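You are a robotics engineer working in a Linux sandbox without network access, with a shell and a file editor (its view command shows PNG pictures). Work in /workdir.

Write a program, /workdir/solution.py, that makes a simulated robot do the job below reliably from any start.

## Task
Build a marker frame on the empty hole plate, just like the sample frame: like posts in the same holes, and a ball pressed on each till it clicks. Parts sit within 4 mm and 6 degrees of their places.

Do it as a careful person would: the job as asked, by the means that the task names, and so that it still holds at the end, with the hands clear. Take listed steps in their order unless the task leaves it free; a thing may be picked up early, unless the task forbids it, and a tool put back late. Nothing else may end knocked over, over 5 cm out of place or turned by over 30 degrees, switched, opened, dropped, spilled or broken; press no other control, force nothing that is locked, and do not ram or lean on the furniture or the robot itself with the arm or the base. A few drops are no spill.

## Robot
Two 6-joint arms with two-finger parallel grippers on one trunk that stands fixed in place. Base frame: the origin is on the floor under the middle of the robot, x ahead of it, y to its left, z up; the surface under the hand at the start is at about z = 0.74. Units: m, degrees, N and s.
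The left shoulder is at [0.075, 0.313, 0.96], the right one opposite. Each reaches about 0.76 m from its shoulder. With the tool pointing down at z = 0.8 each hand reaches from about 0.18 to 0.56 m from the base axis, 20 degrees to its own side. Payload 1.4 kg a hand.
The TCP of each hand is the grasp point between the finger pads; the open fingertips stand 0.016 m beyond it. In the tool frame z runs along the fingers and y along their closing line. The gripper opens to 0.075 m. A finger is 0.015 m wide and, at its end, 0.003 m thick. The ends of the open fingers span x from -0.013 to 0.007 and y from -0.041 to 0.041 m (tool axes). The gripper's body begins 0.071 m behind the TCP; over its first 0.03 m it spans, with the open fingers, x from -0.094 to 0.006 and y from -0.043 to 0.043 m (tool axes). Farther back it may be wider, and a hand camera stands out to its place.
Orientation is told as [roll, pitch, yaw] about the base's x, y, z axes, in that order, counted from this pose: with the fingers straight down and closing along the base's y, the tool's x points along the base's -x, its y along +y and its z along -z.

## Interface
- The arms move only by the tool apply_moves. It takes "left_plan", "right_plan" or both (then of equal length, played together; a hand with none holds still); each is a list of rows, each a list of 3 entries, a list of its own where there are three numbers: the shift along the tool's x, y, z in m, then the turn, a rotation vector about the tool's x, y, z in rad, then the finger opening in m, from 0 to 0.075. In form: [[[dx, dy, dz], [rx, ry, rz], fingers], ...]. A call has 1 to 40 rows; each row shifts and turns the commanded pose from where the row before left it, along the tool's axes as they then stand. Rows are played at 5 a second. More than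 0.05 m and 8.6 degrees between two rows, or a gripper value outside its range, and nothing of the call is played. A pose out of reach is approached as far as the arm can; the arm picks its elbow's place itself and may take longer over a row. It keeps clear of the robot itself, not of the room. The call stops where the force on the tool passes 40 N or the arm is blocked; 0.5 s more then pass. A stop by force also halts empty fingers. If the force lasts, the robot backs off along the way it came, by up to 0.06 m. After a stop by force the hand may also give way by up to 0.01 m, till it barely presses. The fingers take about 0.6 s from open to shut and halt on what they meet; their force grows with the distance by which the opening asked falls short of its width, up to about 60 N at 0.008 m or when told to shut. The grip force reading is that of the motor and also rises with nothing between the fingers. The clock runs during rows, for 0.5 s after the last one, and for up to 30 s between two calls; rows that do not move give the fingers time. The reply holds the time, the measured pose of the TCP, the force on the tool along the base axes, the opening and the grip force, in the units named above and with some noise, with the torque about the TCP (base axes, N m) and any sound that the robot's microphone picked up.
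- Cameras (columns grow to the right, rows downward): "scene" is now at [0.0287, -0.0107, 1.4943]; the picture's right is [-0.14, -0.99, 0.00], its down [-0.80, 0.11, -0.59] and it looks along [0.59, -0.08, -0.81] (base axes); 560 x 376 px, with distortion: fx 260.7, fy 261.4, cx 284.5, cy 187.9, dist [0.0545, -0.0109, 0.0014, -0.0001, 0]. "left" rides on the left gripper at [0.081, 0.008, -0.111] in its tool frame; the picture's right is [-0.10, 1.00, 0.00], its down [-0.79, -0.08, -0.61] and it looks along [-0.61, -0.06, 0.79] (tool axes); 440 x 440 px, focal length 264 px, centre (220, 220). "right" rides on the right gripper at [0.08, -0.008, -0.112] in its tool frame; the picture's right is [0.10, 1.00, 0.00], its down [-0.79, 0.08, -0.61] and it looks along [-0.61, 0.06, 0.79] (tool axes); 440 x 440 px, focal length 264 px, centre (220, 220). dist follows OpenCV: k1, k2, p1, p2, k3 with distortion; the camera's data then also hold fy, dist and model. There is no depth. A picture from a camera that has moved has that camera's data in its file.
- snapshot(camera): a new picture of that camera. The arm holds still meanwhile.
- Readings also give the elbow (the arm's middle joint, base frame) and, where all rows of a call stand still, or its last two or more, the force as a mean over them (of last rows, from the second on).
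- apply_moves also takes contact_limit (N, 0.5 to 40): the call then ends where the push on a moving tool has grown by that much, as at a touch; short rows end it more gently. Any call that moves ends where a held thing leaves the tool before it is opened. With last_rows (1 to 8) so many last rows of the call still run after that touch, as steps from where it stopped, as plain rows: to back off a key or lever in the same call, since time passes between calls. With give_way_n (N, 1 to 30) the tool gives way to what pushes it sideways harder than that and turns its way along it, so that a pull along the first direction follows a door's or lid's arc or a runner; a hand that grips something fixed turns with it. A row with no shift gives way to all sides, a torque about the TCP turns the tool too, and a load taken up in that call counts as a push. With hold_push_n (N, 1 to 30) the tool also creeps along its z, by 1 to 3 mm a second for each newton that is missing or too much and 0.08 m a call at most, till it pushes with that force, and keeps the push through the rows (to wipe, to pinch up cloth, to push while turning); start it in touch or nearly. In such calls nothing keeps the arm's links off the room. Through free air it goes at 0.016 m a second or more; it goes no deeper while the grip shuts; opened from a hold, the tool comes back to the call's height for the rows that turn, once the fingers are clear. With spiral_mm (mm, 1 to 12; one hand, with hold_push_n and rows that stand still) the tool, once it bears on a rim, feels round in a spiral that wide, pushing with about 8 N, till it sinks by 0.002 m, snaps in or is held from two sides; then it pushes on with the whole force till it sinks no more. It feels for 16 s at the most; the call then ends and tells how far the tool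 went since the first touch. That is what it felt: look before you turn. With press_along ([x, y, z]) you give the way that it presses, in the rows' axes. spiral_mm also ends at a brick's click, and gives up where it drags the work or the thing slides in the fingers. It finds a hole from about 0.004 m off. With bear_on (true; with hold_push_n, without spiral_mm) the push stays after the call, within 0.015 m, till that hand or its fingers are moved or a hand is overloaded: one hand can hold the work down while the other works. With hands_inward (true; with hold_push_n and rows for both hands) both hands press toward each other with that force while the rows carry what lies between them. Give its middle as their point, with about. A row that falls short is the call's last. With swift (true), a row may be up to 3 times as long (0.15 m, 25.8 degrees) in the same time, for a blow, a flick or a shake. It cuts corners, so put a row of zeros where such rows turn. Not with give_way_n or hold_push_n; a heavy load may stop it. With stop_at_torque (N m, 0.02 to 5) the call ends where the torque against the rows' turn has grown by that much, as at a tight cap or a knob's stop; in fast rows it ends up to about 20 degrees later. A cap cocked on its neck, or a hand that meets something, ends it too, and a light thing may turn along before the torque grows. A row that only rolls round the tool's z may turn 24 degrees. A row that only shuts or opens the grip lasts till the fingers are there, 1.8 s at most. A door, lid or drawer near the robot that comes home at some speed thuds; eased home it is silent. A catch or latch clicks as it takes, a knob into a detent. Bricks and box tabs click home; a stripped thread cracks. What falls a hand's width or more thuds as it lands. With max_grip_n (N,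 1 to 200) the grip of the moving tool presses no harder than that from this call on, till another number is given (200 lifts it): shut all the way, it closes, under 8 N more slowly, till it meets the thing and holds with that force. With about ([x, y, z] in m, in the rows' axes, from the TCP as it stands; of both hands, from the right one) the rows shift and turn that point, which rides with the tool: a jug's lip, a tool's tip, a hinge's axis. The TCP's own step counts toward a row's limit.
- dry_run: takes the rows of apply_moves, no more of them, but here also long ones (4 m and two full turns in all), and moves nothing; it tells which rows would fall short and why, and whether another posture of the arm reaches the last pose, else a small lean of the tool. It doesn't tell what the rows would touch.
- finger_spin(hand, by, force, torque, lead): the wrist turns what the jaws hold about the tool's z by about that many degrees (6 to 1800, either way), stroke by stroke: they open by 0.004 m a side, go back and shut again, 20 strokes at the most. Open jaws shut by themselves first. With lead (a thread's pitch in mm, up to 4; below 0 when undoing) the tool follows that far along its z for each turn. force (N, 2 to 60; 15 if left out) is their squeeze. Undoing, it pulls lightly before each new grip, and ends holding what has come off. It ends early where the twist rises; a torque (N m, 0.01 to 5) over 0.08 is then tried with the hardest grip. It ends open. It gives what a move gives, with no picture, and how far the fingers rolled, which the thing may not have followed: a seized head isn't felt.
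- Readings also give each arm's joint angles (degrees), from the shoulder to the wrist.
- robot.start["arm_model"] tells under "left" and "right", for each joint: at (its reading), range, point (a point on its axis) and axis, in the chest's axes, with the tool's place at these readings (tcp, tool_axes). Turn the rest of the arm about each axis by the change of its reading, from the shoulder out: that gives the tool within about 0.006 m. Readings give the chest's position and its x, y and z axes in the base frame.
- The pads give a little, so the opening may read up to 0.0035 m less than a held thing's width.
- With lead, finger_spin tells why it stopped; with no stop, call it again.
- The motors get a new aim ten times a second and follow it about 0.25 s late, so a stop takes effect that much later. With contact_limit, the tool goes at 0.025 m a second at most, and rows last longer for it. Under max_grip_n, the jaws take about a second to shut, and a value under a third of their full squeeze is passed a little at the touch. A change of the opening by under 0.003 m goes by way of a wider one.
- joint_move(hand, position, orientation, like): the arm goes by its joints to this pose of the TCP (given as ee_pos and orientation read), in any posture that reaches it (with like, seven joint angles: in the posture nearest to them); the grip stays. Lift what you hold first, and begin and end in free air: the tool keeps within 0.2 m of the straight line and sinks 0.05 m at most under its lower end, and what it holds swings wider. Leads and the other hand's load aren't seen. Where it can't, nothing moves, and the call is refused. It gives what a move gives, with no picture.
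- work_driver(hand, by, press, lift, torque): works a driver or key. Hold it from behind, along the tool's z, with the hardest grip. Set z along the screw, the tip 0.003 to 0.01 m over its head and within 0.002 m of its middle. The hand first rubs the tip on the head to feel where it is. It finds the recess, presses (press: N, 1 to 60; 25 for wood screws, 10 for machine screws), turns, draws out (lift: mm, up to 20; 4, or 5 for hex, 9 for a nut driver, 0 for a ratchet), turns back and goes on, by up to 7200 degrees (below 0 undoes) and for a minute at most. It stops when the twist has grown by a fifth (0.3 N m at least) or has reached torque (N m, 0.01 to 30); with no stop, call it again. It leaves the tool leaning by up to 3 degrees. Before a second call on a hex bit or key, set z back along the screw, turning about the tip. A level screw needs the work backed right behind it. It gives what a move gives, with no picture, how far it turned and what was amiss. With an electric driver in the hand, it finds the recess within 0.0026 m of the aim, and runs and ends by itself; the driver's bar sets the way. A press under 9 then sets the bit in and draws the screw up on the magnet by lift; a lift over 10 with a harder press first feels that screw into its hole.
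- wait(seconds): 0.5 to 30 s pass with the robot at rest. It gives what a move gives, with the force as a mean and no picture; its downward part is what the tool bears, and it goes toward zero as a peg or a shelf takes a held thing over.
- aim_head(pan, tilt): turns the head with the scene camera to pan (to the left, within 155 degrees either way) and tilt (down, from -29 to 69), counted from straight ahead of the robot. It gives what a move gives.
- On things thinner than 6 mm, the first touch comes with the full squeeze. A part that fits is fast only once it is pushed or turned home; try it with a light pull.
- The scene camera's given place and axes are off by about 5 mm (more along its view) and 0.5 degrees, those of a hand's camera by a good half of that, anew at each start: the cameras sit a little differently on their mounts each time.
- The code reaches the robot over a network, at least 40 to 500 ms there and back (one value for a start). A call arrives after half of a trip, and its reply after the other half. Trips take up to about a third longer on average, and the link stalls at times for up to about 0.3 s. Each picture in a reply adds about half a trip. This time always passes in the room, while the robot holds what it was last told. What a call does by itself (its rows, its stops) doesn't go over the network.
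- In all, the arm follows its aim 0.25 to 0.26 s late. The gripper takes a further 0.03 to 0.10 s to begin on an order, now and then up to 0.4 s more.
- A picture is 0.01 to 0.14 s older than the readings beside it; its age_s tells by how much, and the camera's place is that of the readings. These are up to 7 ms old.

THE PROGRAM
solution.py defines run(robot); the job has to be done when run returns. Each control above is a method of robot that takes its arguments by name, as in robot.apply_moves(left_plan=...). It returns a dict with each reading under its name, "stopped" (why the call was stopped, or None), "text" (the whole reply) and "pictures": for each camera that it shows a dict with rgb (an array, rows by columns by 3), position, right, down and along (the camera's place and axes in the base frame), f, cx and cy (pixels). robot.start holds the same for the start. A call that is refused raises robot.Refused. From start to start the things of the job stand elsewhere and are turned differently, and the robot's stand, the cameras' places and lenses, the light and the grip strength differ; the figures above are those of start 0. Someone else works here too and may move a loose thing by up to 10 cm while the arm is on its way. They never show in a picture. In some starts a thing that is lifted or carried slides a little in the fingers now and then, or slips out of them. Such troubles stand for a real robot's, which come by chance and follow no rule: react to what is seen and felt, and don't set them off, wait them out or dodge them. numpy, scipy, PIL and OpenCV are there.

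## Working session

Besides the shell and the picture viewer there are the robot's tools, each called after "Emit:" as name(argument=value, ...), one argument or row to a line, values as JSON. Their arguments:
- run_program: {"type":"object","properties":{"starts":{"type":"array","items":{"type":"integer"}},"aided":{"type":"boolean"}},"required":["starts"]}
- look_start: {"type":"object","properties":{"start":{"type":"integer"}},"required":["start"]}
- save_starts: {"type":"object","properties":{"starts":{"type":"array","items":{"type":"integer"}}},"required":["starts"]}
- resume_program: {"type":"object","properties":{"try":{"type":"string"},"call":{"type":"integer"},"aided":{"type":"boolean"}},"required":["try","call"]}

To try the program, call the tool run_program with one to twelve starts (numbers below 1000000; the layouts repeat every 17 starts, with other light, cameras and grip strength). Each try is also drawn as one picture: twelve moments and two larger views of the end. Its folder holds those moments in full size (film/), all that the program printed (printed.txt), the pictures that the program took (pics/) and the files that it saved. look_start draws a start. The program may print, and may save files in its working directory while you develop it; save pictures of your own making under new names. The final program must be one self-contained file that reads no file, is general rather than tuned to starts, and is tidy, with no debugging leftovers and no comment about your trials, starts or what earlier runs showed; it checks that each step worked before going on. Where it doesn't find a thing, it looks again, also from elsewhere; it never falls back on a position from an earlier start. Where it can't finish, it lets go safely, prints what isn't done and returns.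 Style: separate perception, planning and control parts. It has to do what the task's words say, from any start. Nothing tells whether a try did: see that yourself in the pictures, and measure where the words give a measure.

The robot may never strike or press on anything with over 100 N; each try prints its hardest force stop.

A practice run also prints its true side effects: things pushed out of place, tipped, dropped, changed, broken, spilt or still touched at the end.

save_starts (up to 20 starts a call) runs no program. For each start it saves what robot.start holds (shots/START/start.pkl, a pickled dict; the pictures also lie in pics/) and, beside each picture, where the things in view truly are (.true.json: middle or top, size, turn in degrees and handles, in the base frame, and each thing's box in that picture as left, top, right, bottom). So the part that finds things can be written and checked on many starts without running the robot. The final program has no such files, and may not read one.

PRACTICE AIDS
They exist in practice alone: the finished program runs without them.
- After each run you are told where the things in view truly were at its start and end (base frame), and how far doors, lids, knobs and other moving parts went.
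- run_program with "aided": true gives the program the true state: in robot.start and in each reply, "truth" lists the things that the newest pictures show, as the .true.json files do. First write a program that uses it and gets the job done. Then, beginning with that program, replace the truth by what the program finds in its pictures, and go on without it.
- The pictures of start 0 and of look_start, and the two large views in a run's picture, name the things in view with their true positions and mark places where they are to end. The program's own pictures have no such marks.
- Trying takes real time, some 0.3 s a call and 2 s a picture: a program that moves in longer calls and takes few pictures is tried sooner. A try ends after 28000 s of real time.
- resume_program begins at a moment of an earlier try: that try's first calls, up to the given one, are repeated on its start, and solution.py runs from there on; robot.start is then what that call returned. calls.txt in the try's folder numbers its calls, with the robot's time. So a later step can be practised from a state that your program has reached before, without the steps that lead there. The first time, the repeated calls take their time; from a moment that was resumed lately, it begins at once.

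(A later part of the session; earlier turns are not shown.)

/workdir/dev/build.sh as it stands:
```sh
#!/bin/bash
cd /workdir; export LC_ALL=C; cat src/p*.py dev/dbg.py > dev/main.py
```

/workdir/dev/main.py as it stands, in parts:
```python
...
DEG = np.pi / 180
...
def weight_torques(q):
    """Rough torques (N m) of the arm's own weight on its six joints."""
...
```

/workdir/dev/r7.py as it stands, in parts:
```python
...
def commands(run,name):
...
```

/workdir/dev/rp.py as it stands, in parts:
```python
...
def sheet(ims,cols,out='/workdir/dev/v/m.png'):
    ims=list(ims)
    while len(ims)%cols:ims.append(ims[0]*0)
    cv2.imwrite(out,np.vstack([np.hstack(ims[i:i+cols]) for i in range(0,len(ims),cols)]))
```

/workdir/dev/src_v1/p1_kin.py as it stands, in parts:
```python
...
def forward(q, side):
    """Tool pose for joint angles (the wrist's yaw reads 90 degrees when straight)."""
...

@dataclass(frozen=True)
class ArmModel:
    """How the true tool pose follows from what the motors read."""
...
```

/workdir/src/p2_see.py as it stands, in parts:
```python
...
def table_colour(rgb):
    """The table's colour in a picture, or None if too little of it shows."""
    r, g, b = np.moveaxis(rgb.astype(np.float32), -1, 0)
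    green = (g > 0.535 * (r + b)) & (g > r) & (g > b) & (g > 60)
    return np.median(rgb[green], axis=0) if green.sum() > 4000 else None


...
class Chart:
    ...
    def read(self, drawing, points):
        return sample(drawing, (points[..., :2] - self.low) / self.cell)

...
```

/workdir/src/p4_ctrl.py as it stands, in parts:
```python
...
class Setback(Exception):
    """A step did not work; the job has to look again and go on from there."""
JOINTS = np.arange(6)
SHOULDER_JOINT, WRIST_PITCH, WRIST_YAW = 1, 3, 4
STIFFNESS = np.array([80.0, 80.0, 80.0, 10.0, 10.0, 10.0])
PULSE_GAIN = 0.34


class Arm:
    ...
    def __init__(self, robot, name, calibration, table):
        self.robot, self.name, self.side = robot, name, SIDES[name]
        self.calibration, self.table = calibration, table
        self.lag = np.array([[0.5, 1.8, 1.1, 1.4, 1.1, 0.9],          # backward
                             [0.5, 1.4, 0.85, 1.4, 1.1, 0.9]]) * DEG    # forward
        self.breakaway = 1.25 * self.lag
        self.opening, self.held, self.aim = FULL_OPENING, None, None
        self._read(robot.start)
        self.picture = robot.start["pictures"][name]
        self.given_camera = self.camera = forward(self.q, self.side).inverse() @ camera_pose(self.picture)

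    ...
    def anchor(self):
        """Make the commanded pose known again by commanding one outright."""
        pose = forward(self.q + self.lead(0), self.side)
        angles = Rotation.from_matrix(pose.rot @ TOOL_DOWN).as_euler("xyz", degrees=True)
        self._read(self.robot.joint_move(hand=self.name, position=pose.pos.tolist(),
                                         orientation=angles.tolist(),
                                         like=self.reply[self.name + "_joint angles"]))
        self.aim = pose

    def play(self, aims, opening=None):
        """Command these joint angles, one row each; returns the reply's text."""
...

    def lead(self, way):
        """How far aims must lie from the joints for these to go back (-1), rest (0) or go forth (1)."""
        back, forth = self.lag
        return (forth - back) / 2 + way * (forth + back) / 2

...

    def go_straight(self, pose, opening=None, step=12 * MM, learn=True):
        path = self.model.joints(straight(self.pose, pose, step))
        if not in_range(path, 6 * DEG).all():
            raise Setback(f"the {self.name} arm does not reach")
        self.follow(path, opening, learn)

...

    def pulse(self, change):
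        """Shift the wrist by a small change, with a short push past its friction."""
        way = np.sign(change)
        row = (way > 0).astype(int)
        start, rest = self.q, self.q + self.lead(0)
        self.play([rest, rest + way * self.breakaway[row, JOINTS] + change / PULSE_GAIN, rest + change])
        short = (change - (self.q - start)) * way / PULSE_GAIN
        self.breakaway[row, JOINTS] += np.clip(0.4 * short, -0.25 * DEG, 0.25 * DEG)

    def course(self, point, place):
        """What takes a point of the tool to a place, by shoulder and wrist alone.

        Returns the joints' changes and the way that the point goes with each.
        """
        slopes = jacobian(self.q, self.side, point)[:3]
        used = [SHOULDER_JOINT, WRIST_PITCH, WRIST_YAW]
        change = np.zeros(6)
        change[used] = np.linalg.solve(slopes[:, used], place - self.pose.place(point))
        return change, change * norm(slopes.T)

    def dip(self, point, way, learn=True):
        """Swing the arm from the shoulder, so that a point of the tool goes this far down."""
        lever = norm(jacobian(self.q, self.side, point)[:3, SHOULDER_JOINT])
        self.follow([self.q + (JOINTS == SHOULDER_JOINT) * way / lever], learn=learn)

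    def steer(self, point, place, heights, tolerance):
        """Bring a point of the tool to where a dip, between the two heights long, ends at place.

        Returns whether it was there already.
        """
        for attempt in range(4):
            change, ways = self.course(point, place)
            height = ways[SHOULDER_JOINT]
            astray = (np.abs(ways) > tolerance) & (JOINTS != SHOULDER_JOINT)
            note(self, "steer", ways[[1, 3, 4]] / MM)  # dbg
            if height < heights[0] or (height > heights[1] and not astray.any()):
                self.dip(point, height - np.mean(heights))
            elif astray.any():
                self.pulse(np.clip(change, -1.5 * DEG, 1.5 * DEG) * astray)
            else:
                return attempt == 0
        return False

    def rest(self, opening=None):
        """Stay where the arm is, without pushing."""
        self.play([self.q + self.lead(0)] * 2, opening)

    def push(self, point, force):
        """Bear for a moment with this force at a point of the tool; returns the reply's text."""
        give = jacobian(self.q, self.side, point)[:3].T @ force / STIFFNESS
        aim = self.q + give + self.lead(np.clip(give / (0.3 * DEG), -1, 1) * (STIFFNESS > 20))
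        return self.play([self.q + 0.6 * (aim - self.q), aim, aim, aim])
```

Emit:
run_program(
  starts=[0,8],
  aided=true,
)

```text
start 0: the program ran to its end; ended at 450 s after 301 calls; force stops 0; side effects: none; picture: runs/015_start0/film.png
truly, at the start (base frame, m): hole plate middle [0.501, 0.048, 0.75], turned -36.0 degrees; short post middle [0.348, 0.238, 0.765], turned -143.0 degrees; short post middle [0.47, 0.349, 0.765], turned -22.0 degrees; medium post middle [0.473, 0.251, 0.779], turned -87.0 degrees; medium post middle [0.521, 0.295, 0.779], turned -87.0 degrees; long post middle [0.525, 0.211, 0.788], turned -87.0 degrees; long post middle [0.523, 0.253, 0.788], turned -87.0 degrees; marker ball middle [0.408, -0.104, 0.756], turned 20.0 degrees; marker ball middle [0.518, -0.107, 0.756], turned -175.0 degrees; marker ball middle [0.636, -0.2, 0.756], turned 129.0 degrees; marker ball middle [0.409, -0.27, 0.756], turned -151.0 degrees; marker ball middle [0.532, -0.297, 0.756], turned -126.0 degrees; marker ball middle [0.431, -0.174, 0.756], turned -30.0 degrees; post holder middle [0.498, 0.252, 0.75], turned -87.0 degrees; ball holder middle [0.525, -0.19, 0.748], turned -90.0 degrees
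truly, at the end (base frame, m): hole plate middle [0.501, 0.048, 0.75], turned -36.0 degrees; short post middle [0.416, 0.053, 0.77], turned -163.0 degrees; short post middle [0.538, -0.036, 0.77], turned -63.0 degrees; medium post middle [0.597, 0.045, 0.779], turned -107.0 degrees; medium post middle [0.521, 0.295, 0.779], turned -87.0 degrees; long post middle [0.525, 0.211, 0.788], turned -87.0 degrees; long post middle [0.523, 0.253, 0.788], turned -87.0 degrees; marker ball middle [0.538, -0.036, 0.802], turned 19.0 degrees; marker ball middle [0.518, -0.107, 0.756], turned -175.0 degrees; marker ball middle [0.636, -0.2, 0.756], turned 129.0 degrees; marker ball middle [0.409, -0.27, 0.756], turned -151.0 degrees; marker ball middle [0.532, -0.297, 0.756], turned -126.0 degrees; marker ball middle [0.597, 0.045, 0.82], turned -2.0 degrees; post holder middle [0.498, 0.252, 0.75], turned -87.0 degrees; ball holder middle [0.525, -0.19, 0.748], turned -90.0 degrees
ort post@[350.6 239.  755. ] [-0.19  0.05  0.25] 
[263]l steer [-3.48 -0.64  0.1 ] 
[264]l steer [ 0.58 -0.11  0.18] 
[265]    size cue z 0.79 
[265]l at 1.00 short post@[350.4 239.  755. ] [-0.14  0.04  0.19] 
[265]l steer [ 1.04 -0.69  0.18] 
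[266]l gripped [ 4.48  0.22 24.65] [ 4.43  0.   23.79]  F=[ 0.  0. -0.] w=11.4 
[269]l plate 7 [-0.9  -0.73 -0.13] [ 0.04  0.01 -0.15] 
[269]l held 1.00 [-0.    0.09  0.  ] size cue z 0.57 view 34.61 
[271]l plate 6 [-0.75 -1.07  0.37] [-0.07  0.   -0.12] 
[271]l held 1.00 [ 0.08 -0.08  0.03] size cue z 0.60 view 34.29 
[271]l steer [ 6.49 -2.26 -0.71] 
[272]l steer [ 6.17  0.7  -0.73] 
[273]l steer [ 6.09  0.67 -1.04] 
[274]l steer [ 6.21 -0.91 -0.51] 
[276]l plate 7 [0.57 1.22 0.16] [-0.04  0.02  0.14] 
[276]l held 1.00 [-0.06  0.02 -0.02] size cue z 0.82 view 34.63 
[276]l steer [ 6.5  -0.69  1.22] 
[277]l steer [6.48 0.66 0.51] 
[278]l steer [6.34 0.55 1.11] 
[279]l steer [6.43 0.64 0.3 ] 
[281]l plate 7 [-0.6  -0.77  0.08] [-0.04  0.06 -0.08] 
[281]l held 1.00 [ 0.03 -0.    0.01] size cue z 1.03 view 34.85 
[281]l steer [ 6.48  0.64 -1.42] 
[282]l steer [ 6.33  0.26 -0.79] 
[283]l steer [ 6.31  0.23 -0.44] 
[284]l plate 7 [-0.53 -0.57 -0.02] [-0.05  0.1  -0.05] 
[284]l held 1.00 [ 0.06 -0.08  0.02] size cue z 0.24 view 34.76 
[284]l steer [ 6.51  0.12 -0.23] 
      truth [('hole p', [0.501, 0.048, 0.75], 0), ('short ', [0.419, 0.051, 0.791], 1)] thought [0.4232, 0.0533, 0.794]
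[285]l dipped [ 0.13  1.01 -2.64]  F=[ 0. -0.  1.] w=11.3 
[286]l plate 6 [-0.09  0.14 -0.12] [0.02 0.03 0.  ] 
[286]l held 1.00 [-0.16  0.04 -0.07] size cue z 0.81 view 33.82 
[286]l gap [-0.09  0.28 12.7 ]  F=[ 0. -0.  1.] w=11.3 
[287]l pushed 4 [-0.33  1.7  -9.67]  F=[ 1. -0.  1.] w=11.3 
[289]l plate 6 [-0.14 -0.33  0.02] [ 0.01 -0.01 -0.07] 
[289]l held 1.00 [ 0.1  -0.05  0.04] size cue z 0.35 view 33.84 
[289]l gap [-0.32  0.14  6.49]  F=[ 0. -0. -0.] w=11.3 
[290]l sunk [-0.07 -0.29  2.  ]  F=[-1.  1.  0.] w=11.3 
[291]l pushed 4 [-1.06  0.65 -2.15]  F=[-1.  0.  6.] w=11.3 
[293]l plate 6 [-0.42 -0.64  0.12] [ 0.03 -0.02 -0.08] 
[293]l held 1.00 [-0.19  0.09 -0.08] size cue z 0.96 view 34.27 
[293]l gap [-0.12  0.1  -0.34]  F=[-0. -0.  1.] w=11.3 
      truth [('hole p', [0.501, 0.048, 0.75], 0), ('short ', [0.416, 0.053, 0.77], 0)] thought [0.4209, 0.0546, 0.7727]
[297] MOVE -1 ball@[ 534.5 -296.5  760. ] ball at A1 15.00 0.57 True 
[299]    size cue z 7.88 
[299] study 1.00 1.00 ball@[ 541.3 -290.3  752. ]ax[-0.46  0.2   0.87]

start 8: the program ran to its end; ended at 357 s after 162 calls; force stops 0; side effects: none; picture: runs/015_start8/film.png
truly, at the start (base frame, m): hole plate middle [0.546, -0.042, 0.75], turned -91.0 degrees; short post middle [0.44, 0.317, 0.765], turned -148.0 degrees; short post middle [0.402, 0.329, 0.765], turned 112.0 degrees; medium post middle [0.474, 0.198, 0.779], turned -122.0 degrees; medium post middle [0.539, 0.207, 0.779], turned -122.0 degrees; long post middle [0.494, 0.135, 0.788], turned -122.0 degrees; long post middle [0.517, 0.171, 0.788], turned -122.0 degrees; marker ball middle [0.419, -0.054, 0.756], turned -118.0 degrees; marker ball middle [0.435, -0.255, 0.756], turned -164.0 degrees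; marker ball middle [0.626, -0.274, 0.756], turned 155.0 degrees; marker ball middle [0.564, -0.375, 0.756], turned -124.0 degrees; marker ball middle [0.447, -0.19, 0.756], turned -54.0 degrees; marker ball middle [0.521, -0.249, 0.768], turned -68.0 degrees; ball holder middle [0.535, -0.263, 0.748], turned -92.0 degrees; post holder middle [0.495, 0.184, 0.75], turned -122.0 degrees
truly, at the end (base frame, m): hole plate middle [0.546, -0.042, 0.75], turned -91.0 degrees; short post middle [0.44, 0.317, 0.765], turned -148.0 degrees; short post middle [0.499, -0.12, 0.77], turned 63.0 degrees; medium post middle [0.474, 0.197, 0.779], turned -122.0 degrees; medium post middle [0.539, 0.206, 0.779], turned -122.0 degrees; long post middle [0.599, -0.072, 0.788], turned -151.0 degrees; long post middle [0.516, 0.171, 0.788], turned -122.0 degrees; marker ball middle [0.419, -0.054, 0.756], turned -118.0 degrees; marker ball middle [0.435, -0.255, 0.756], turned -164.0 degrees; marker ball middle [0.626, -0.274, 0.756], turned 155.0 degrees; marker ball middle [0.599, -0.072, 0.838], turned -95.0 degrees; marker ball middle [0.447, -0.19, 0.756], turned -54.0 degrees; marker ball middle [0.521, -0.249, 0.768], turned -68.0 degrees; ball holder middle [0.535, -0.263, 0.748], turned -92.0 degrees; post holder middle [0.495, 0.184, 0.75], turned -122.0 degrees
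te 8 [-0.54 -0.89 -0.05] [-0.08 -0.01 -0.06] 
[122]l held 1.00 [ 0.05 -0.14  0.02] size cue z -0.69 view 56.68 
[124]l plate 6 [-1.15 -1.35  0.09] [ 0.   -0.03 -0.11] 
[124]l held 1.00 [-0.    0.03  0.  ] size cue z -0.57 view 57.02 
[124]l steer [11.47 -1.34 -0.53] 
[125]l steer [11.66  0.43 -0.67] 
[126]l steer [11.51  0.51 -0.51] 
[127]l steer [11.42  0.22 -0.67] 
[129]l plate 6 [-0.62 -0.27 -0.07] [-0.06  0.02 -0.06] 
[129]l held 1.00 [ 0.01 -0.    0.  ] size cue z -0.53 view 57.37 
[129]l steer [11.23  0.44  0.73] 
[130]l steer [10.92  0.8  -0.64] 
[131]l steer [10.33 -0.17 -0.98] 
[132]l steer [10.11 -0.1  -0.13] 
[134]l plate 7 [ 0.66  1.14 -0.42] [-0.05  0.08  0.07] 
[134]l held 1.00 [-0.06 -0.07 -0.03] size cue z -1.09 view 56.88 
[134]l steer [ 7.5  -0.47  1.8 ] 
[135]l steer [ 7.35 -0.27 -0.74] 
[136]l steer [ 7.14 -0.09 -0.16] 
[137]l plate 8 [ 0.37  0.41 -0.44] [-0.04  0.06  0.03] 
[137]l held 1.00 [0.12 0.14 0.05] size cue z -0.42 view 56.83 
[137]l steer [ 7.45 -0.62 -0.59] 
[138]l steer [ 7.57 -0.33 -0.66] 
[139]l steer [ 7.52 -0.26 -0.05] 
[140]l plate 7 [ 0.25  0.29 -0.24] [-0.02  0.03  0.04] 
[140]l held 1.00 [-0.    0.04  0.  ] size cue z -0.38 view 56.85 
[140]l steer [ 7.47 -0.45 -0.22] 
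      truth [('hole p', [0.546, -0.042, 0.75], 0), ('short ', [0.499, -0.12, 0.793], 1)] thought [0.507, -0.1186, 0.7948]
[141]l dipped [ 0.73 -0.19 -9.69]  F=[-0.  1. -0.] w=11.2 
[142]l plate 7 [ 0.23  0.25 -0.07] [ 0.03 -0.    0.01] 
[142]l held 1.00 [-0.02 -0.14 -0.02] size cue z -0.58 view 55.78 
[142]l gap [ 0.35 -0.39  5.25]  F=[-0.  1. -0.] w=11.2 
[143]l sunk [ 0.87 -0.15 -1.05]  F=[ 0. -1.  0.] w=11.2 
[144]l pushed 4 [ 0.35  1.6  -3.05]  F=[-0. -0.  9.] w=11.2 
[146]l plate 7 [ 0.43  0.79 -0.19] [-0.01  0.04  0.08] 
[146]l held 0.83 [0.37 0.09 0.16] size cue z 1.30 view 55.59 
[146]l gap [ 0.48 -0.31 -1.29]  F=[-1.  0.  1.] w=11.2 
      truth [('hole p', [0.546, -0.042, 0.75], 0), ('short ', [0.499, -0.12, 0.77], 1)] thought [0.5065, -0.1178, 0.7716]
[150] MOVE -1 ball@[ 442. -258.  760.] ball at D1 10.00 0.43 True 
[152]    size cue z 8.22 
[152] study 1.00 0.93 ball@[ 445.9 -251.7  752. ]ax[-0.49  0.1   0.87] 
[154] MOVE -1 ball@[ 441.5 -258.   760. ] ball at D1 10.00 0.43 True 
[156]    size cue z 7.32 
[156] study 1.00 0.90 ball@[ 445.9 -253.2  752. ]ax[-0.49  0.1   0.87] 
[158] MOVE -1 ball@[ 440. -258.  760.] ball at D1 10.00 0.43 True 
[160]    size cue z 6.36 
[160] study 1.00 0.80 ball@[ 446.4 -252.5  752. ]ax[-0.49  0.1   0.87]
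```

```bash
cd /workdir; sed -n '17,175p' runs/015_start0/printed.txt | cut -c1-190 | grep -v "size cue z [-0-9.]* $"
```

```text
[43] study 1.04 1.00 medium post@[475.4 255.  760. ] 
[45]l at 1.00 medium post@[475.9 254.6 760. ] [-0.32  0.03  0.25] 
[45]l steer [-0.74 -2.01 -0.38] 
[46]l steer [-1.05  1.44  0.32] 
[47]l at 1.00 medium post@[475.5 254.1 760. ] [-0.11  0.01  0.09] 
[47]l steer [-0.63  0.68 -0.35] 
[48]l gripped [16.2  -0.16 33.74] [16.    0.   34.25]  F=[ 0. -0.  0.] w=11.4 
[51]l plate 5 [ 0.2  -1.54  0.73] [-0.09 -0.06 -0.09] 
[51]l held 1.00 [0.14 0.01 0.05] size cue z -0.05 view 46.52 
[53]l plate 5 [0.41 0.74 0.09] [-0.    0.01  0.07] 
[53]l held 1.00 [0.11 0.01 0.04] size cue z 0.08 view 47.27 
[53]l steer [ 2.39 -2.76  0.44] 
[54]l steer [ 0.52 -3.87 -0.13] 
[55]l steer [ 0.75 -3.61  0.1 ] 
[56]l steer [ 1.71 -3.49  0.73] 
[58]l plate 5 [0.22 0.04 0.26] [-0.02  0.01  0.07] 
[58]l held 1.00 [-0.18  0.07 -0.05] size cue z -0.13 view 47.75 
[58]l steer [ 8.35 -3.91  0.28] 
[59]l steer [7.7  1.47 0.68] 
[60]l steer [ 6.31 -0.55  0.59] 
[61]l plate 5 [-0.38 -0.43  0.05] [ 0.06  0.01 -0.02] 
[61]l held 1.00 [-0.12 -0.04 -0.04] size cue z -0.17 view 48.38 
[61]l steer [ 6.61 -0.3  -0.15] 
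      truth [('hole p', [0.501, 0.048, 0.75], 0), ('medium', [0.598, 0.045, 0.801], 1)] thought [0.6027, 0.0492, 0.8032]
[62]l dipped [-0.72 -0.04  1.13]  F=[-1. -0.  0.] w=11.4 
[63]l plate 5 [-0.41 -0.45 -0.55] [ 0.05  0.02 -0.02] 
[63]l held 1.00 [ 0.23 -0.04  0.07] size cue z -0.09 view 47.74 
[63]l gap [-0.74  0.43 16.64]  F=[-1. -0.  0.] w=11.4 
[64]l pushed 4 [-3.46  0.7  -3.12]  F=[ 3. -0.  9.] w=11.4 
[66]l plate 5 [-0.71 -0.7   0.1 ] [ 0.04  0.06 -0.09] 
[66]l held 1.00 [-0.02 -0.01 -0.01] size cue z 0.13 view 47.62 
[66]l gap [-2.45  1.17 14.51]  F=[1. 0. 0.] w=11.4 
      truth [('hole p', [0.501, 0.048, 0.75], 0), ('medium', [0.594, 0.046, 0.794], 0)] thought [0.5988, 0.0504, 0.7965]
[66]l held 1.00 [ 0.22  0.04 -0.7 ] size cue z -0.38 view 47.62 
[68]l plate 5 [-0.38 -0.88  0.25] [ 0.01 -0.02 -0.08] 
[68]l held 1.00 [-0.15  0.06 -0.04] size cue z -0.38 view 47.45 
[70]l plate 4 [-0.34 -0.84 -0.18] [ 0.05  0.01 -0.06] 
[70]l held 1.00 [-0.06 -0.05 -0.02] size cue z -0.38 view 48.41 
[70]l steer [14.38 -1.91  0.06] 
[71]l steer [14.43  0.11  0.02] 
[72]l steer [ 5.57 -0.47 -0.82] 
[73]l steer [ 5.97 -0.22 -0.25] 
[74]l plate 5 [-0.04 -0.08 -0.22] [ 0.  0. -0.] 
[74]l held 1.00 [0.1  0.07 0.04] size cue z -0.26 view 47.85 
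[74]l steer [ 5.75 -0.61  0.62] 
[75]l steer [ 4.02 -1.77  0.4 ] 
[76]l steer [ 3.9  -0.77  0.52] 
[77]l steer [ 3.95 -0.31  0.48] 
[78]l plate 5 [ 0.1  -0.01  0.27] [ 0.01 -0.    0.02] 
[78]l held 1.00 [ 0.12 -0.06  0.04] size cue z -0.22 view 47.74 
[78]l steer [ 3.73 -0.68  0.73] 
[79]l steer [ 2.93  0.63 -0.65] 
[80]l steer [ 3.29  0.71 -0.28] 
[81]l steer [ 3.28 -0.25 -0.23] 
[82]l plate 5 [0.09 0.17 0.02] [-0.02 -0.    0.01] 
[82]l held 1.00 [-0.02  0.06 -0.  ] size cue z -0.43 view 47.80 
[82]l steer [ 3.86 -0.58 -0.51] 
      truth [('hole p', [0.501, 0.048, 0.75], 0), ('medium', [0.598, 0.045, 0.798], 0)] thought [0.6028, 0.0502, 0.8005]
[83]l dipped [-0.69  1.12 -1.87]  F=[-2.  2.  0.] w=11.4 
[84]l plate 5 [-0.07  0.55 -0.64] [0.05 0.06 0.01] 
[84]l held 1.00 [ 0.11 -0.07  0.03] size cue z 0.27 view 47.23 
[84]l gap [-0.75  0.8  13.65]  F=[-2.  2.  0.] w=11.4 
[85]l pushed 4 [-1.9   0.94 -9.48]  F=[ 2. -1.  2.] w=11.4 
[87]l plate 5 [0.2  0.78 0.04] [0.07 0.   0.05] 
[87]l held 1.00 [-0.15 -0.05 -0.05] size cue z 0.27 view 47.35 
[87]l gap [-0.91  0.39  5.63]  F=[ 1. -0. -0.] w=11.4 
[88]l sunk [-0.7   0.68  0.74]  F=[ 1. -1.  0.] w=11.4 
[89]l pushed 4 [-1.41  1.36 -2.72]  F=[ 1. -0.  9.] w=11.4 
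[91]l plate 5 [0.33 0.62 0.13] [0.05 0.   0.06] 
[91]l held 1.00 [-0.05  0.13 -0.01] size cue z 0.76 view 47.67 
[91]l gap [-0.73  0.45  0.08]  F=[ 1. -1.  2.] w=11.4 
      truth [('hole p', [0.501, 0.048, 0.75], 0), ('medium', [0.597, 0.045, 0.779], 0)] thought [0.6015, 0.051, 0.7822]
[95] MOVE 1 ball@[ 434. -172.  760.] ball at D3 35.00 2.42 True 
[97] study 0.99 0.74 ball@[ 439.2 -171.   760. ] 
[99]l at 0.71 ball@[ 440.7 -171.9  760. ] [-1.05  1.39  0.69] 
[99]l steer [ 1.06 -0.92  3.78] 
[100]l steer [ 1.2  -0.91 -1.46] 
[101]l steer [ 1.32 -0.81  1.07] 
[102]l at 0.83 ball@[ 439.6 -171.2  760. ] [-0.24  0.33  0.17] 
[102]l steer [ 2.31 -1.2   0.52] 
[103]l gripped [-0.36  0.53  5.59] [-1.  0.  4.]  F=[-1.  0. -1.] w=22.5 
[106]l plate 3 [0.27 1.45 0.12] [0.06 0.02 0.15] 
[106]l post 0.97 [-0.65  0.22 -0.01] 
[106]l held 0.74 [-1.06 -0.07 -0.52] size cue z -0.99 view 60.61 
[108]l plate 4 [0.26 1.07 0.29] [ 0.02 -0.01  0.13] 
[108]l post 1.00 [-0.58  0.23 -0.01] 
[108]l held 0.74 [0.03 0.   0.02] size cue z -0.88 view 60.59 
[108]l steer [ 3.16 -3.64  0.95] 
[109]l steer [2.61 1.36 0.76] 
[110]l steer [2.99 1.46 1.1 ] 
[111]l steer [9.83 1.45 1.56] 
[113]l plate 3 [-0.3  -0.19  0.09] [ 0.06 -0.01  0.05] 
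[113]l post 1.00 [-0.77  0.33 -0.01] 
[113]l held 0.74 [-0.03 -0.02 -0.02] size cue z -0.92 view 61.92 
[113]l steer [10.78 -0.44 -1.2 ] 
[114]l steer [10.45  0.05 -0.12] 
[115]l steer [11.7   2.08  0.4 ] 
[116]l steer [12.54 -2.27  0.06] 
[118]l plate 3 [-0.22 -0.12 -0.01] [-0.02 -0.04 -0.02] 
[118]l post 1.00 [-0.74  0.27 -0.01] 
[118]l held 0.74 [-0.01  0.02 -0.  ] size cue z -0.92 view 61.75 
[118]l steer [13.19 -1.54 -0.1 ] 
[119]l steer [12.65 -0.8  -0.23] 
[120]l steer [12.67 -0.3  -0.43] 
[121]l steer [ 7.24 -0.47 -0.63] 
[123]l plate 3 [-0.24  0.09 -0.28] [-0.03  0.02  0.05] 
[123]l post 1.00 [-0.63  0.23 -0.01] 
[123]l held 0.64 [-0.    0.05  0.  ] size cue z -0.84 view 61.36 
[123]l steer [ 8.08 -1.13  0.07] 
[124]l steer [ 7.86 -0.16 -0.18] 
[125]l plate 3 [ 0.22  0.35 -0.17] [-0.02 -0.01  0.08] 
[125]l post 1.00 [-0.78  0.34 -0.01] 
[125]l held 0.69 [-0.01  0.01 -0.  ] size cue z -0.72 view 61.50 
[125]l steer [ 7.95 -0.32  0.11] 
      truth [('hole p', [0.501, 0.048, 0.75], 0), ('medium', [0.597, 0.045, 0.779], 0), ('marker', [0.596, 0.045, 0.836], 1)] thought [0.6022, 0.0502, 0.8404]
[126]l dipped [-0.4  -0.29 -2.78]  F=[ 1. -0.  1.] w=22.5 
[127]l plate 4 [ 0.08  0.34 -0.35] [0.02 0.03 0.05] 
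[127]l post 0.97 [-1.77  0.42 -0.04] 
[127]l held 0.74 [ 0.01 -0.06  0.  ] size cue z -1.01 view 60.61 
[127]l gap [ 1.05 -0.18  6.59]  F=[ 1. -0.  1.] w=22.5 
[128]l pushed 4 [-1.45  0.76 -6.33]  F=[-2.  0.  6.] w=22.5 
[130]l plate 4 [ 0.08  0.4  -0.21] [0.03 0.03 0.05] 
[130]l post 0.97 [-2.02  0.6  -0.05] 
[130]l held 0.74 [0.06 0.01 0.03] size cue z -0.92 view 60.53 
[130]l gap [ 1.33 -0.37  5.82]  F=[ 0.  0. -0.] w=22.5 
[131]l sunk [ 3.01 -0.91  5.36]  F=[-1.  0.  1.] w=22.5 
[132]l pushed 4 [ 2.24 -0.73  2.37]  F=[-2.  0.  6.] w=22.5 
[133]l pushed 9 [-0.31  0.23 -4.68]  F=[-2.  1. 11.] w=22.5 {'heard': 'snap'}
[134]l pushed 14 [ 0.97 -0.45 -1.81]  F=[-2.  0.  4.] w=22.5 {'stopped': 'stopped in row 5 (left hand): the arm was blocked; the commanded pose is now the measured one', 'stopped in row 5 (l
[136]l pushed 20 [-0.07 -0.37 -2.2 ]  F=[ 0. -0.  5.] w=22.5 {'stopped': 'stopped in row 7 (left hand): the arm was blocked; the commanded pose is now the measured one', 'stopped in row 7 (l
[139]l plate 4 [-0.58  0.   -0.32] [ 0.05  0.05 -0.01] 
[139]l post 0.80 [-0.74  0.44 -0.01] 
[139]l held 0.74 [0.07 0.02 0.04] size cue z -0.57 view 60.93 
[139]l gap [ 1.87 -0.82 -0.1 ]  F=[-2.  1.  0.] w=22.5 
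      truth [('hole p', [0.501, 0.048, 0.75], 0), ('medium', [0.597, 0.045, 0.779], 0), ('marker', [0.597, 0.045, 0.82], 0)] thought [0.6023, 0.0497, 0.8235]
[143] MOVE 1 short post@[474.1 354.9 755. ] short post at D1 30.00 1.55 True 
[145] study 1.09 1.00 short post@[471.6 353.9 755. ] 
[147]l at 1.00 short post@[472.3 352.9 755. ] [-0.44 -0.04  0.29] 
[147]l steer [-2.15 -2.18 -1.73] 
[148]l steer [-2.48  1.25 -0.26] 
[149]l at 1.00 short post@[472.  353.4 755. ] [-0.25 -0.02  0.17] 
[149]l steer [-2.01  0.25 -0.02] 
[150]l gripped [ 7.5   0.07 20.99] [ 9.    0.   22.12]  F=[ 0. -0.  0.] w=11.7 
[153]l plate 6 [-0.34 -0.82 -0.1 ] [ 0.02 -0.02 -0.02] 
[153]l held 1.00 [-0.1  -0.02 -0.04] size cue z -0.40 view 51.68 
[155]l plate 5 [-0.44 -0.5  -0.01] [ 0.05 -0.04 -0.05] 
[155]l held 1.00 [0. 0. 0.] size cue z -0.50 view 52.10 
[155]l steer [ 9.48 -1.27 -0.14] 
[156]l steer [ 9.11 -0.67 -0.42] 
[157]l steer [ 9.03  1.83 -0.63] 
```

```bash
cd /workdir; grep -n "MOVE\|gap\|pushed\|sunk\|dipped\|gripped\|study" runs/015_start8/printed.txt | cut -c1-190; python dev/r7.py 015_start0 left 20 | tail -12
```

```text
17:[41] MOVE -1 long post@[501.  137.5 760. ] long post at C3 40.00 2.43 True 
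19:[43] study 1.07 0.79 long post@[501.4 136.8 760. ] 
31:[50]r gripped [31.7   0.98 46.17] [31.57  0.   45.24]  F=[-1. -1.  0.] w=11.4 
49:[64]r dipped [ 0.27 -0.25 -4.19]  F=[-0. -0. -0.] w=11.4 
52:[65]r gap [-0.06 -0.16 11.45]  F=[-0. -0. -0.] w=11.4 
53:[66]r sunk [-0.33 -0.35 -0.92]  F=[-0.  0. -0.] w=11.4 
54:[67]r pushed 4 [-1.52 -1.64 -3.24]  F=[ 0. -0. 10.] w=11.4 
57:[69]r gap [ 0.51  0.11 -0.27]  F=[0. 1. 2.] w=11.4 
59:[73] MOVE -1 ball@[ 572. -380.  760.] ball at C3 35.00 2.42 True 
61:[75] study 1.00 0.75 ball@[ 571.7 -372.9  760. ] 
71:[82]r gripped [-1.96 -0.08  3.24] [-1.  0.  4.]  F=[ 0. -0.  0.] w=22.3 
94:[96]r dipped [-1.11 -0.15 -4.64]  F=[-3. -1. -0.] w=22.3 
98:[97]r gap [-1.04 -0.13  5.06]  F=[-3. -1. -0.] w=22.3 
99:[98]r sunk [3.03 2.28 4.6 ]  F=[-1. -1.  2.] w=22.3 
100:[99]r pushed 4 [1.63 2.08 2.4 ]  F=[-2. -1.  7.] w=22.3 
101:[100]r pushed 9 [-2.73 -0.49 -4.86]  F=[-0. -1. 11.] w=22.3 {'heard': 'snap'}
102:[101]r pushed 14 [-1.21 -0.47 -7.23]  F=[-4. -3. 19.] w=22.3 
103:[102]r pushed 20 [ 2.31  1.01 -2.25]  F=[-0.  0.  5.] w=22.3 {'stopped': 'stopped in row 5 (right hand): the arm was blocked; the commanded pose is now the measured one', 'stopped in row
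107:[105]r gap [2.65 1.17 0.34]  F=[-1. -0.  1.] w=22.3 
109:[109] MOVE 1 short post@[407.1 334.8 755. ] short post at D1 35.00 2.62 True 
111:[111] study 1.04 1.00 short post@[409.8 333.4 755. ] 
121:[119]l gripped [ 7.18 -0.49 20.96] [10.03  0.   21.47]  F=[-1.  0.  1.] w=11.2 
150:[141]l dipped [ 0.73 -0.19 -9.69]  F=[-0.  1. -0.] w=11.2 
153:[142]l gap [ 0.35 -0.39  5.25]  F=[-0.  1. -0.] w=11.2 
154:[143]l sunk [ 0.87 -0.15 -1.05]  F=[ 0. -1.  0.] w=11.2 
155:[144]l pushed 4 [ 0.35  1.6  -3.05]  F=[-0. -0.  9.] w=11.2 
158:[146]l gap [ 0.48 -0.31 -1.29]  F=[-1.  0.  1.] w=11.2 
160:[150] MOVE -1 ball@[ 442. -258.  760.] ball at D1 10.00 0.43 True 
162:[152] study 1.00 0.93 ball@[ 445.9 -251.7  752. ]ax[-0.49  0.1   0.87] 
163:[154] MOVE -1 ball@[ 441.5 -258.   760. ] ball at D1 10.00 0.43 True 
165:[156] study 1.00 0.90 ball@[ 445.9 -253.2  752. ]ax[-0.49  0.1   0.87] 
166:[158] MOVE -1 ball@[ 440. -258.  760.] ball at D1 10.00 0.43 True 
168:[160] study 1.00 0.80 ball@[ 446.4 -252.5  752. ]ax[-0.49  0.1   0.87] 
11 22 23 [29 40 63 61 89  0] + 0.61 + 1.85 --1.30 + 0.64        + 0.64
23 47 27 [-28   3 105  70  89  -8] --0.70 --1.63 + 0.99 + 1.32 --1.23 --0.86
50 107 30 [25 63 45 41 91  6] + 0.06 + 0.38 + 0.65 --1.31        +-0.27
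94 155 32 [-29   2 106  70  89  -9] --0.69 --1.43 + 0.75 + 1.50 --0.52 --0.53
96 168 37 [52 57 56 31 88  3] + 0.68 + 2.29 --1.97 --1.16        + 0.67
105 182 24 [25 55 57 33 91  5]        + 1.66 + 0.22 --1.11              
142 228 32 [-29   2 105  71  89  -8] --0.67 --1.49 + 0.97 + 1.25 --0.65 --0.73
152 252 35 [35 60 53 37 90  5] + 0.09 + 1.49 + 1.22 --1.87        + 0.35
184 289 34 [-29   2 107  70  89  -9] --0.51 --1.36 + 0.54 + 1.81        --0.43
296 435 27 [-29   2 106  70  89  -8] --0.67 --1.40 + 0.79 + 1.52 +-0.57 --0.62
```

```bash
cd /workdir; cat > dev/r12.py <<'EOF'
import sys;sys.path.insert(0,'/workdir/dev')
from r7 import *
for run in sys.argv[1:]:
  for name in SIDES:
    out=[]
    for i,t,A,q0,q,r in commands(run,name):
        p=(A[-2 if len(A)>1 else 0]-q0)/DEG
        if 4<=len(A)<=5 and abs(p[1])>1 and np.abs(p[[2,3]]).max()<0.7:
            out.append(f"{i}: q2={q0[1]/DEG:.0f} push {p[1]:5.2f} dq {(q-q0)[1]/DEG:5.2f} lag {p[1]-(q-q0)[1]/DEG:5.2f} F{r[name+'_force'][2]:4.0f} others {(q-q0)[[0,2,3,4]]/DEG}")
    print(run,name);print('\n'.join(out))
EOF
python dev/r12.py 015_start0 015_start8
```

```text
015_start0 left
54: q2=63 push -2.35 dq -0.04 lag -2.31 F   1 others [-0.08  0.46 -0.08  0.03]
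55: q2=63 push -2.70 dq  0.01 lag -2.71 F  -0 others [ 0.02 -0.07  0.01 -0.01]
56: q2=63 push -2.99 dq -0.08 lag -2.91 F   0 others [ 0.07 -0.03  0.01  0.02]
57: q2=63 push -3.15 dq -0.62 lag -2.53 F  -0 others [-0.04  0.03  0.01 -0.02]
62: q2=63 push  2.78 dq  0.33 lag  2.45 F   0 others [ 0.05  0.31 -0.08  0.02]
72: q2=63 push  2.42 dq  0.81 lag  1.61 F   0 others [-0.09  0.11 -0.04 -0.06]
80: q2=64 push -2.90 dq -0.03 lag -2.88 F   0 others [ 0.03 -0.02  0.01  0.01]
83: q2=64 push  2.71 dq  0.48 lag  2.24 F   0 others [-0.04  0.08 -0.02 -0.01]
110: q2=55 push -2.61 dq -0.02 lag -2.59 F  -1 others [ 0.03 -0.05  0.03  0.01]
111: q2=55 push -2.77 dq -0.72 lag -2.04 F   0 others [ 0.03  0.1  -0.05 -0.05]
115: q2=54 push  2.43 dq  0.08 lag  2.35 F  -1 others [ 0.06 -0.49  0.05  0.04]
121: q2=54 push  2.85 dq  0.55 lag  2.30 F   0 others [-0.01 -0.    0.    0.02]
126: q2=54 push  3.78 dq  1.06 lag  2.72 F   1 others [ 0.04  0.02 -0.19  0.08]
161: q2=61 push  1.99 dq -0.00 lag  2.00 F  -1 others [ 0.02  0.1  -0.03  0.05]
164: q2=61 push  2.15 dq -0.01 lag  2.16 F   0 others [ 0.07  0.35 -0.07 -0.01]
173: q2=61 push  3.52 dq  1.08 lag  2.45 F   0 others [-0.01 -0.04 -0.23  0.01]
264: q2=22 push -2.60 dq -0.72 lag -1.88 F  -0 others [-0.02 -0.04 -0.03 -0.03]
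285: q2=43 push  3.24 dq  1.12 lag  2.12 F   1 others [-0.04  0.09 -0.21  0.06]
015_start0 right
199: q2=60 push -2.03 dq -0.15 lag -1.88 F  -1 others [-0.06  0.22 -0.15  0.  ]
200: q2=60 push -2.15 dq -0.01 lag -2.14 F  -0 others [-0.02 -0.02 -0.    0.  ]
201: q2=60 push -2.31 dq -0.04 lag -2.28 F  -0 others [-0.04  0.02 -0.   -0.  ]
204: q2=60 push -2.45 dq  0.05 lag -2.50 F  -0 others [-0.04 -0.19  0.1  -0.09]
209: q2=60 push -2.58 dq  0.03 lag -2.61 F   0 others [-0.01 -0.13  0.06  0.05]
213: q2=60 push  2.82 dq  0.35 lag  2.46 F   1 others [ 0.06 -0.09 -0.    0.09]
229: q2=59 push  1.84 dq  0.07 lag  1.77 F  -1 others [-0.07 -0.09  0.02 -0.  ]
232: q2=59 push  3.47 dq  1.17 lag  2.29 F   0 others [-0.01 -0.6   0.28  0.1 ]
244: q2=59 push  3.49 dq  0.96 lag  2.53 F   2 others [0.05 0.15 0.01 0.03]
015_start8 left
114: q2=20 push -2.19 dq -1.09 lag -1.10 F   1 others [-0.13  0.03 -0.04 -0.01]
117: q2=19 push  1.98 dq  0.95 lag  1.03 F  -2 others [ 0.05 -0.03  0.09  0.01]
127: q2=66 push  1.94 dq -0.08 lag  2.02 F   0 others [-0.01  0.2  -0.11 -0.  ]
133: q2=66 push  2.18 dq  0.34 lag  1.84 F   0 others [-0.01 -0.03 -0.05  0.  ]
141: q2=66 push  3.24 dq  2.39 lag  0.85 F  -0 others [ 0.03 -1.35  0.05  0.04]
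015_start8 right
46: q2=60 push  1.85 dq  0.29 lag  1.55 F  -0 others [ 0.12 -0.12  0.1   0.03]
59: q2=51 push  1.94 dq  0.04 lag  1.90 F  -0 others [-0.04 -0.03  0.02 -0.01]
61: q2=51 push  2.14 dq  0.28 lag  1.86 F  -1 others [ 0.13 -0.06 -0.   -0.  ]
64: q2=51 push  3.20 dq  1.13 lag  2.07 F  -0 others [ 0.03 -0.02 -0.29  0.03]
78: q2=47 push -1.91 dq -0.03 lag -1.89 F  -1 others [-0.04 -0.03  0.04 -0.05]
79: q2=47 push -2.10 dq -0.09 lag -2.01 F   0 others [ 0.02  0.03 -0.08  0.  ]
96: q2=55 push  3.23 dq  1.11 lag  2.12 F  -0 others [ 0.04 -0.15  0.12 -0.  ]
```

```bash
cd /workdir; cat > dev/r13.py <<'EOF'
import sys;sys.path.insert(0,'/workdir/dev')
from r7 import *
D=[]
for ri,run in enumerate(sys.argv[1:]):
  for name in SIDES:
    for i,t,A,q0,q,r in commands(run,name):
        if len(A)<6 or abs(r[name+'_force'][2])>2.5 or r['stopped']:continue
        for j in range(6):
            step=A[-4,j]-A[-5,j];way=np.sign(A[-2,j]-A[-1,j])
            if abs(q[j]-q0[j])>1*DEG and step*way>0.1*DEG and (A[-5,j]-A[-6,j])*way>0.1*DEG:
                D.append((2*ri+(name=='right'),j,way,abs(weight_torques(q)[j]),(A[-2,j]-q[j])*way/DEG,abs(step)/DEG))
D=np.array(D)
for j in range(6):
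    for w in(-1,1):
        x=D[(D[:,1]==j)&(D[:,2]==w)]
        if len(x)<5:continue
        M=np.c_[np.ones(len(x)),x[:,3]-x[:,3].mean(),x[:,5]-x[:,5].mean()];c=np.linalg.lstsq(M,x[:,4],rcond=None)[0];e=x[:,4]-M@c
        print(j,w,len(x),'tau %.1f+-%.1f'%(x[:,3].mean(),x[:,3].std()),'mean,slope,speed',c,'sd %.2f'%e.std(),'per arm',np.array([e[x[:,0]==a].mean() if (x[:,0]==a).any() else np.nan for a in range(2*len(sys.argv)-2)]))
EOF
python dev/r13.py 015_start0 015_start8 2>/dev/null
```

```text
0 -1 23 tau 0.0+-0.0 mean,slope,speed [0.63 0.   0.23] sd 0.09 per arm [ 0.01 -0.04  0.09 -0.03]
0 1 37 tau 0.0+-0.0 mean,slope,speed [0.57 0.   0.15] sd 0.11 per arm [ 0.03 -0.04  0.02 -0.01]
1 -1 45 tau 7.8+-2.9 mean,slope,speed [1.7  0.14 0.13] sd 0.22 per arm [ 0.12 -0.16 -0.11 -0.01]
1 1 45 tau 10.2+-2.4 mean,slope,speed [ 1.53  0.1  -0.2 ] sd 0.27 per arm [ 0.07 -0.02 -0.11 -0.01]
2 -1 39 tau 5.3+-0.5 mean,slope,speed [1.47 0.14 0.42] sd 0.39 per arm [-0.07  0.03  0.01  0.04]
2 1 56 tau 5.0+-0.5 mean,slope,speed [ 0.84 -0.09 -0.  ] sd 0.31 per arm [-0.04 -0.12  0.08  0.06]
3 -1 48 tau 0.6+-0.3 mean,slope,speed [1.37 0.17 0.13] sd 0.24 per arm [ 0.   -0.07  0.08 -0.02]
3 1 42 tau 0.4+-0.3 mean,slope,speed [ 1.55 -0.14  0.26] sd 0.28 per arm [-0.05  0.18  0.12 -0.13]
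4 -1 8 tau 0.1+-0.1 mean,slope,speed [ 1.12  0.47 -0.87] sd 0.08 per arm [ 0.08  0.06 -0.07 -0.07]
4 1 15 tau 0.2+-0.1 mean,slope,speed [1.01 0.05 0.02] sd 0.14 per arm [ 0.03  0.13 -0.09 -0.07]
5 -1 21 tau 0.0+-0.0 mean,slope,speed [0.92 0.   0.21] sd 0.14 per arm [-0.09  0.13  0.   -0.02]
5 1 29 tau 0.0+-0.0 mean,slope,speed [0.85 0.   0.14] sd 0.12 per arm [-0.    0.02  0.03 -0.05]
```

```bash
cd /workdir; python - <<'EOF'
s=open('src/p1_kin.py').read()
s=s.replace('''@dataclass(frozen=True)
class ArmModel:''','''def sliding_lag(q):
    """How far the aims lie ahead of joints that slide back, and of joints that slide forth."""
    load = np.abs(weight_torques(q)) * [0, 1, 0, 0, 0, 0]
    return (([0.6, 0.6, 1.4, 1.35, 1.1, 0.9] + 0.14 * load) * DEG,
            ([0.6, 0.5, 0.85, 1.45, 1.05, 0.85] + 0.11 * load) * DEG)


@dataclass(frozen=True)
class ArmModel:''')
open('src/p1_kin.py','w').write(s)

s=open('src/p4_ctrl.py').read()
a=s.index('        self.lag = np.array');b=s.index('        self.opening, self.held, self.aim')
s=s[:a]+'''        self.friction = np.ones(6)
        self.stiction = np.array([[0, 0.15, 0, 0.35, 0.3, 0],          # going back
                                  [0, 0.4, 0, 0.35, 0.3, 0]]) * DEG      # going forth
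'''+s[b:]
s=s.replace('PULSE_GAIN = 0.34\n','')
s=s.replace('forward(self.q + self.lead(0), self.side)','forward(self.lead(self.q), self.side)')
a=s.index('    def lead(self');b=s.index('    def go_straight')
s=s[:a]+'''    def lead(self, q, way=0):
        """The aims with which joints at q go back (-1), rest (0) or go forth (1)."""
        back, forth = sliding_lag(q)
        return q + (forth - back) / 2 + way * self.friction * (forth + back) / 2

    def follow(self, path, opening=None, learn=True):
        """Move through these joint angles."""
        steps = np.diff(np.vstack([self.q, path]), axis=0)
        way = np.clip(steps / (0.08 * DEG), -1, 1)
        aims = self.lead(path, way)
        self.play(np.vstack([aims, aims[-1], aims[-1], self.lead(path[-1])]), opening)
        if self.aim is None:
            raise Setback(f"the {self.name} arm was stopped: {self.reply['stopped']}")
        if learn and len(path) > 3:
            sure = np.abs(way[-3:].mean(0)) > 0.99
            self.friction += 0.2 * sure * np.clip((path[-1] - self.q) / (aims[-1] - path[-1] + 1e-9), -0.4, 0.4)

'''+s[b:]
a=s.index('    def pulse(self');b=s.index('    def course')
s=s[:a]+'''    def nudge(self, change, rows, gain, learn=True):
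        """Shift some joints a little, by a push past their friction that lasts so many rows."""
        start, way = self.q, np.sign(change)
        going = (way > 0).astype(int), JOINTS
        push = self.lead(start, way) + way * self.stiction[going] + change / gain
        self.play([self.lead(start)] + [push] * rows + [self.lead(start + change)])
        if learn:
            short = (change - (self.q - start)) * way / gain
            self.stiction[going] += np.clip(0.5 * short, -0.3 * DEG, 0.3 * DEG)

'''+s[b:]
s=s.replace('''self.follow([self.q + (JOINTS == SHOULDER_JOINT) * way / lever], learn=learn)''','''self.nudge((JOINTS == SHOULDER_JOINT) * way / lever, 3, 0.9, learn)''')
s=s.replace('''self.pulse(np.clip(change, -1.5 * DEG, 1.5 * DEG) * astray)''','''self.nudge(np.clip(change, -1.5 * DEG, 1.5 * DEG) * astray, 1, 0.34)''')
s=s.replace('self.play([self.q + self.lead(0)] * 2, opening)','self.play([self.lead(self.q)] * 2, opening)')
s=s.replace('''aim = self.q + give + self.lead(np.clip(give / (0.3 * DEG), -1, 1) * (STIFFNESS > 20))''','''aim = self.lead(self.q, np.clip(give / (0.3 * DEG), -1, 1) * (STIFFNESS > 20)) + give''')
open('src/p4_ctrl.py','w').write(s)
EOF
bash dev/build.sh
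cat > dev/t_sv.py <<'EOF'
import sys,pickle;sys.path.insert(0,'/workdir/dev')
from rp import *
ims=[]
for run in ('005_start2','005_start13'):
    L=pickle.load(open(f'runs/{run}/log.pkl','rb'));P=L[3][2]['pictures']['scene']
    print(table_colour(P['rgb']))
    ims.append(cv2.resize(P['rgb'][90:290,100:420,::-1],None,fx=4,fy=4,interpolation=cv2.INTER_CUBIC))
sheet(ims,1)
EOF
python dev/t_sv.py
```

```text
[103. 125. 112.]
[117. 136. 109.]
```

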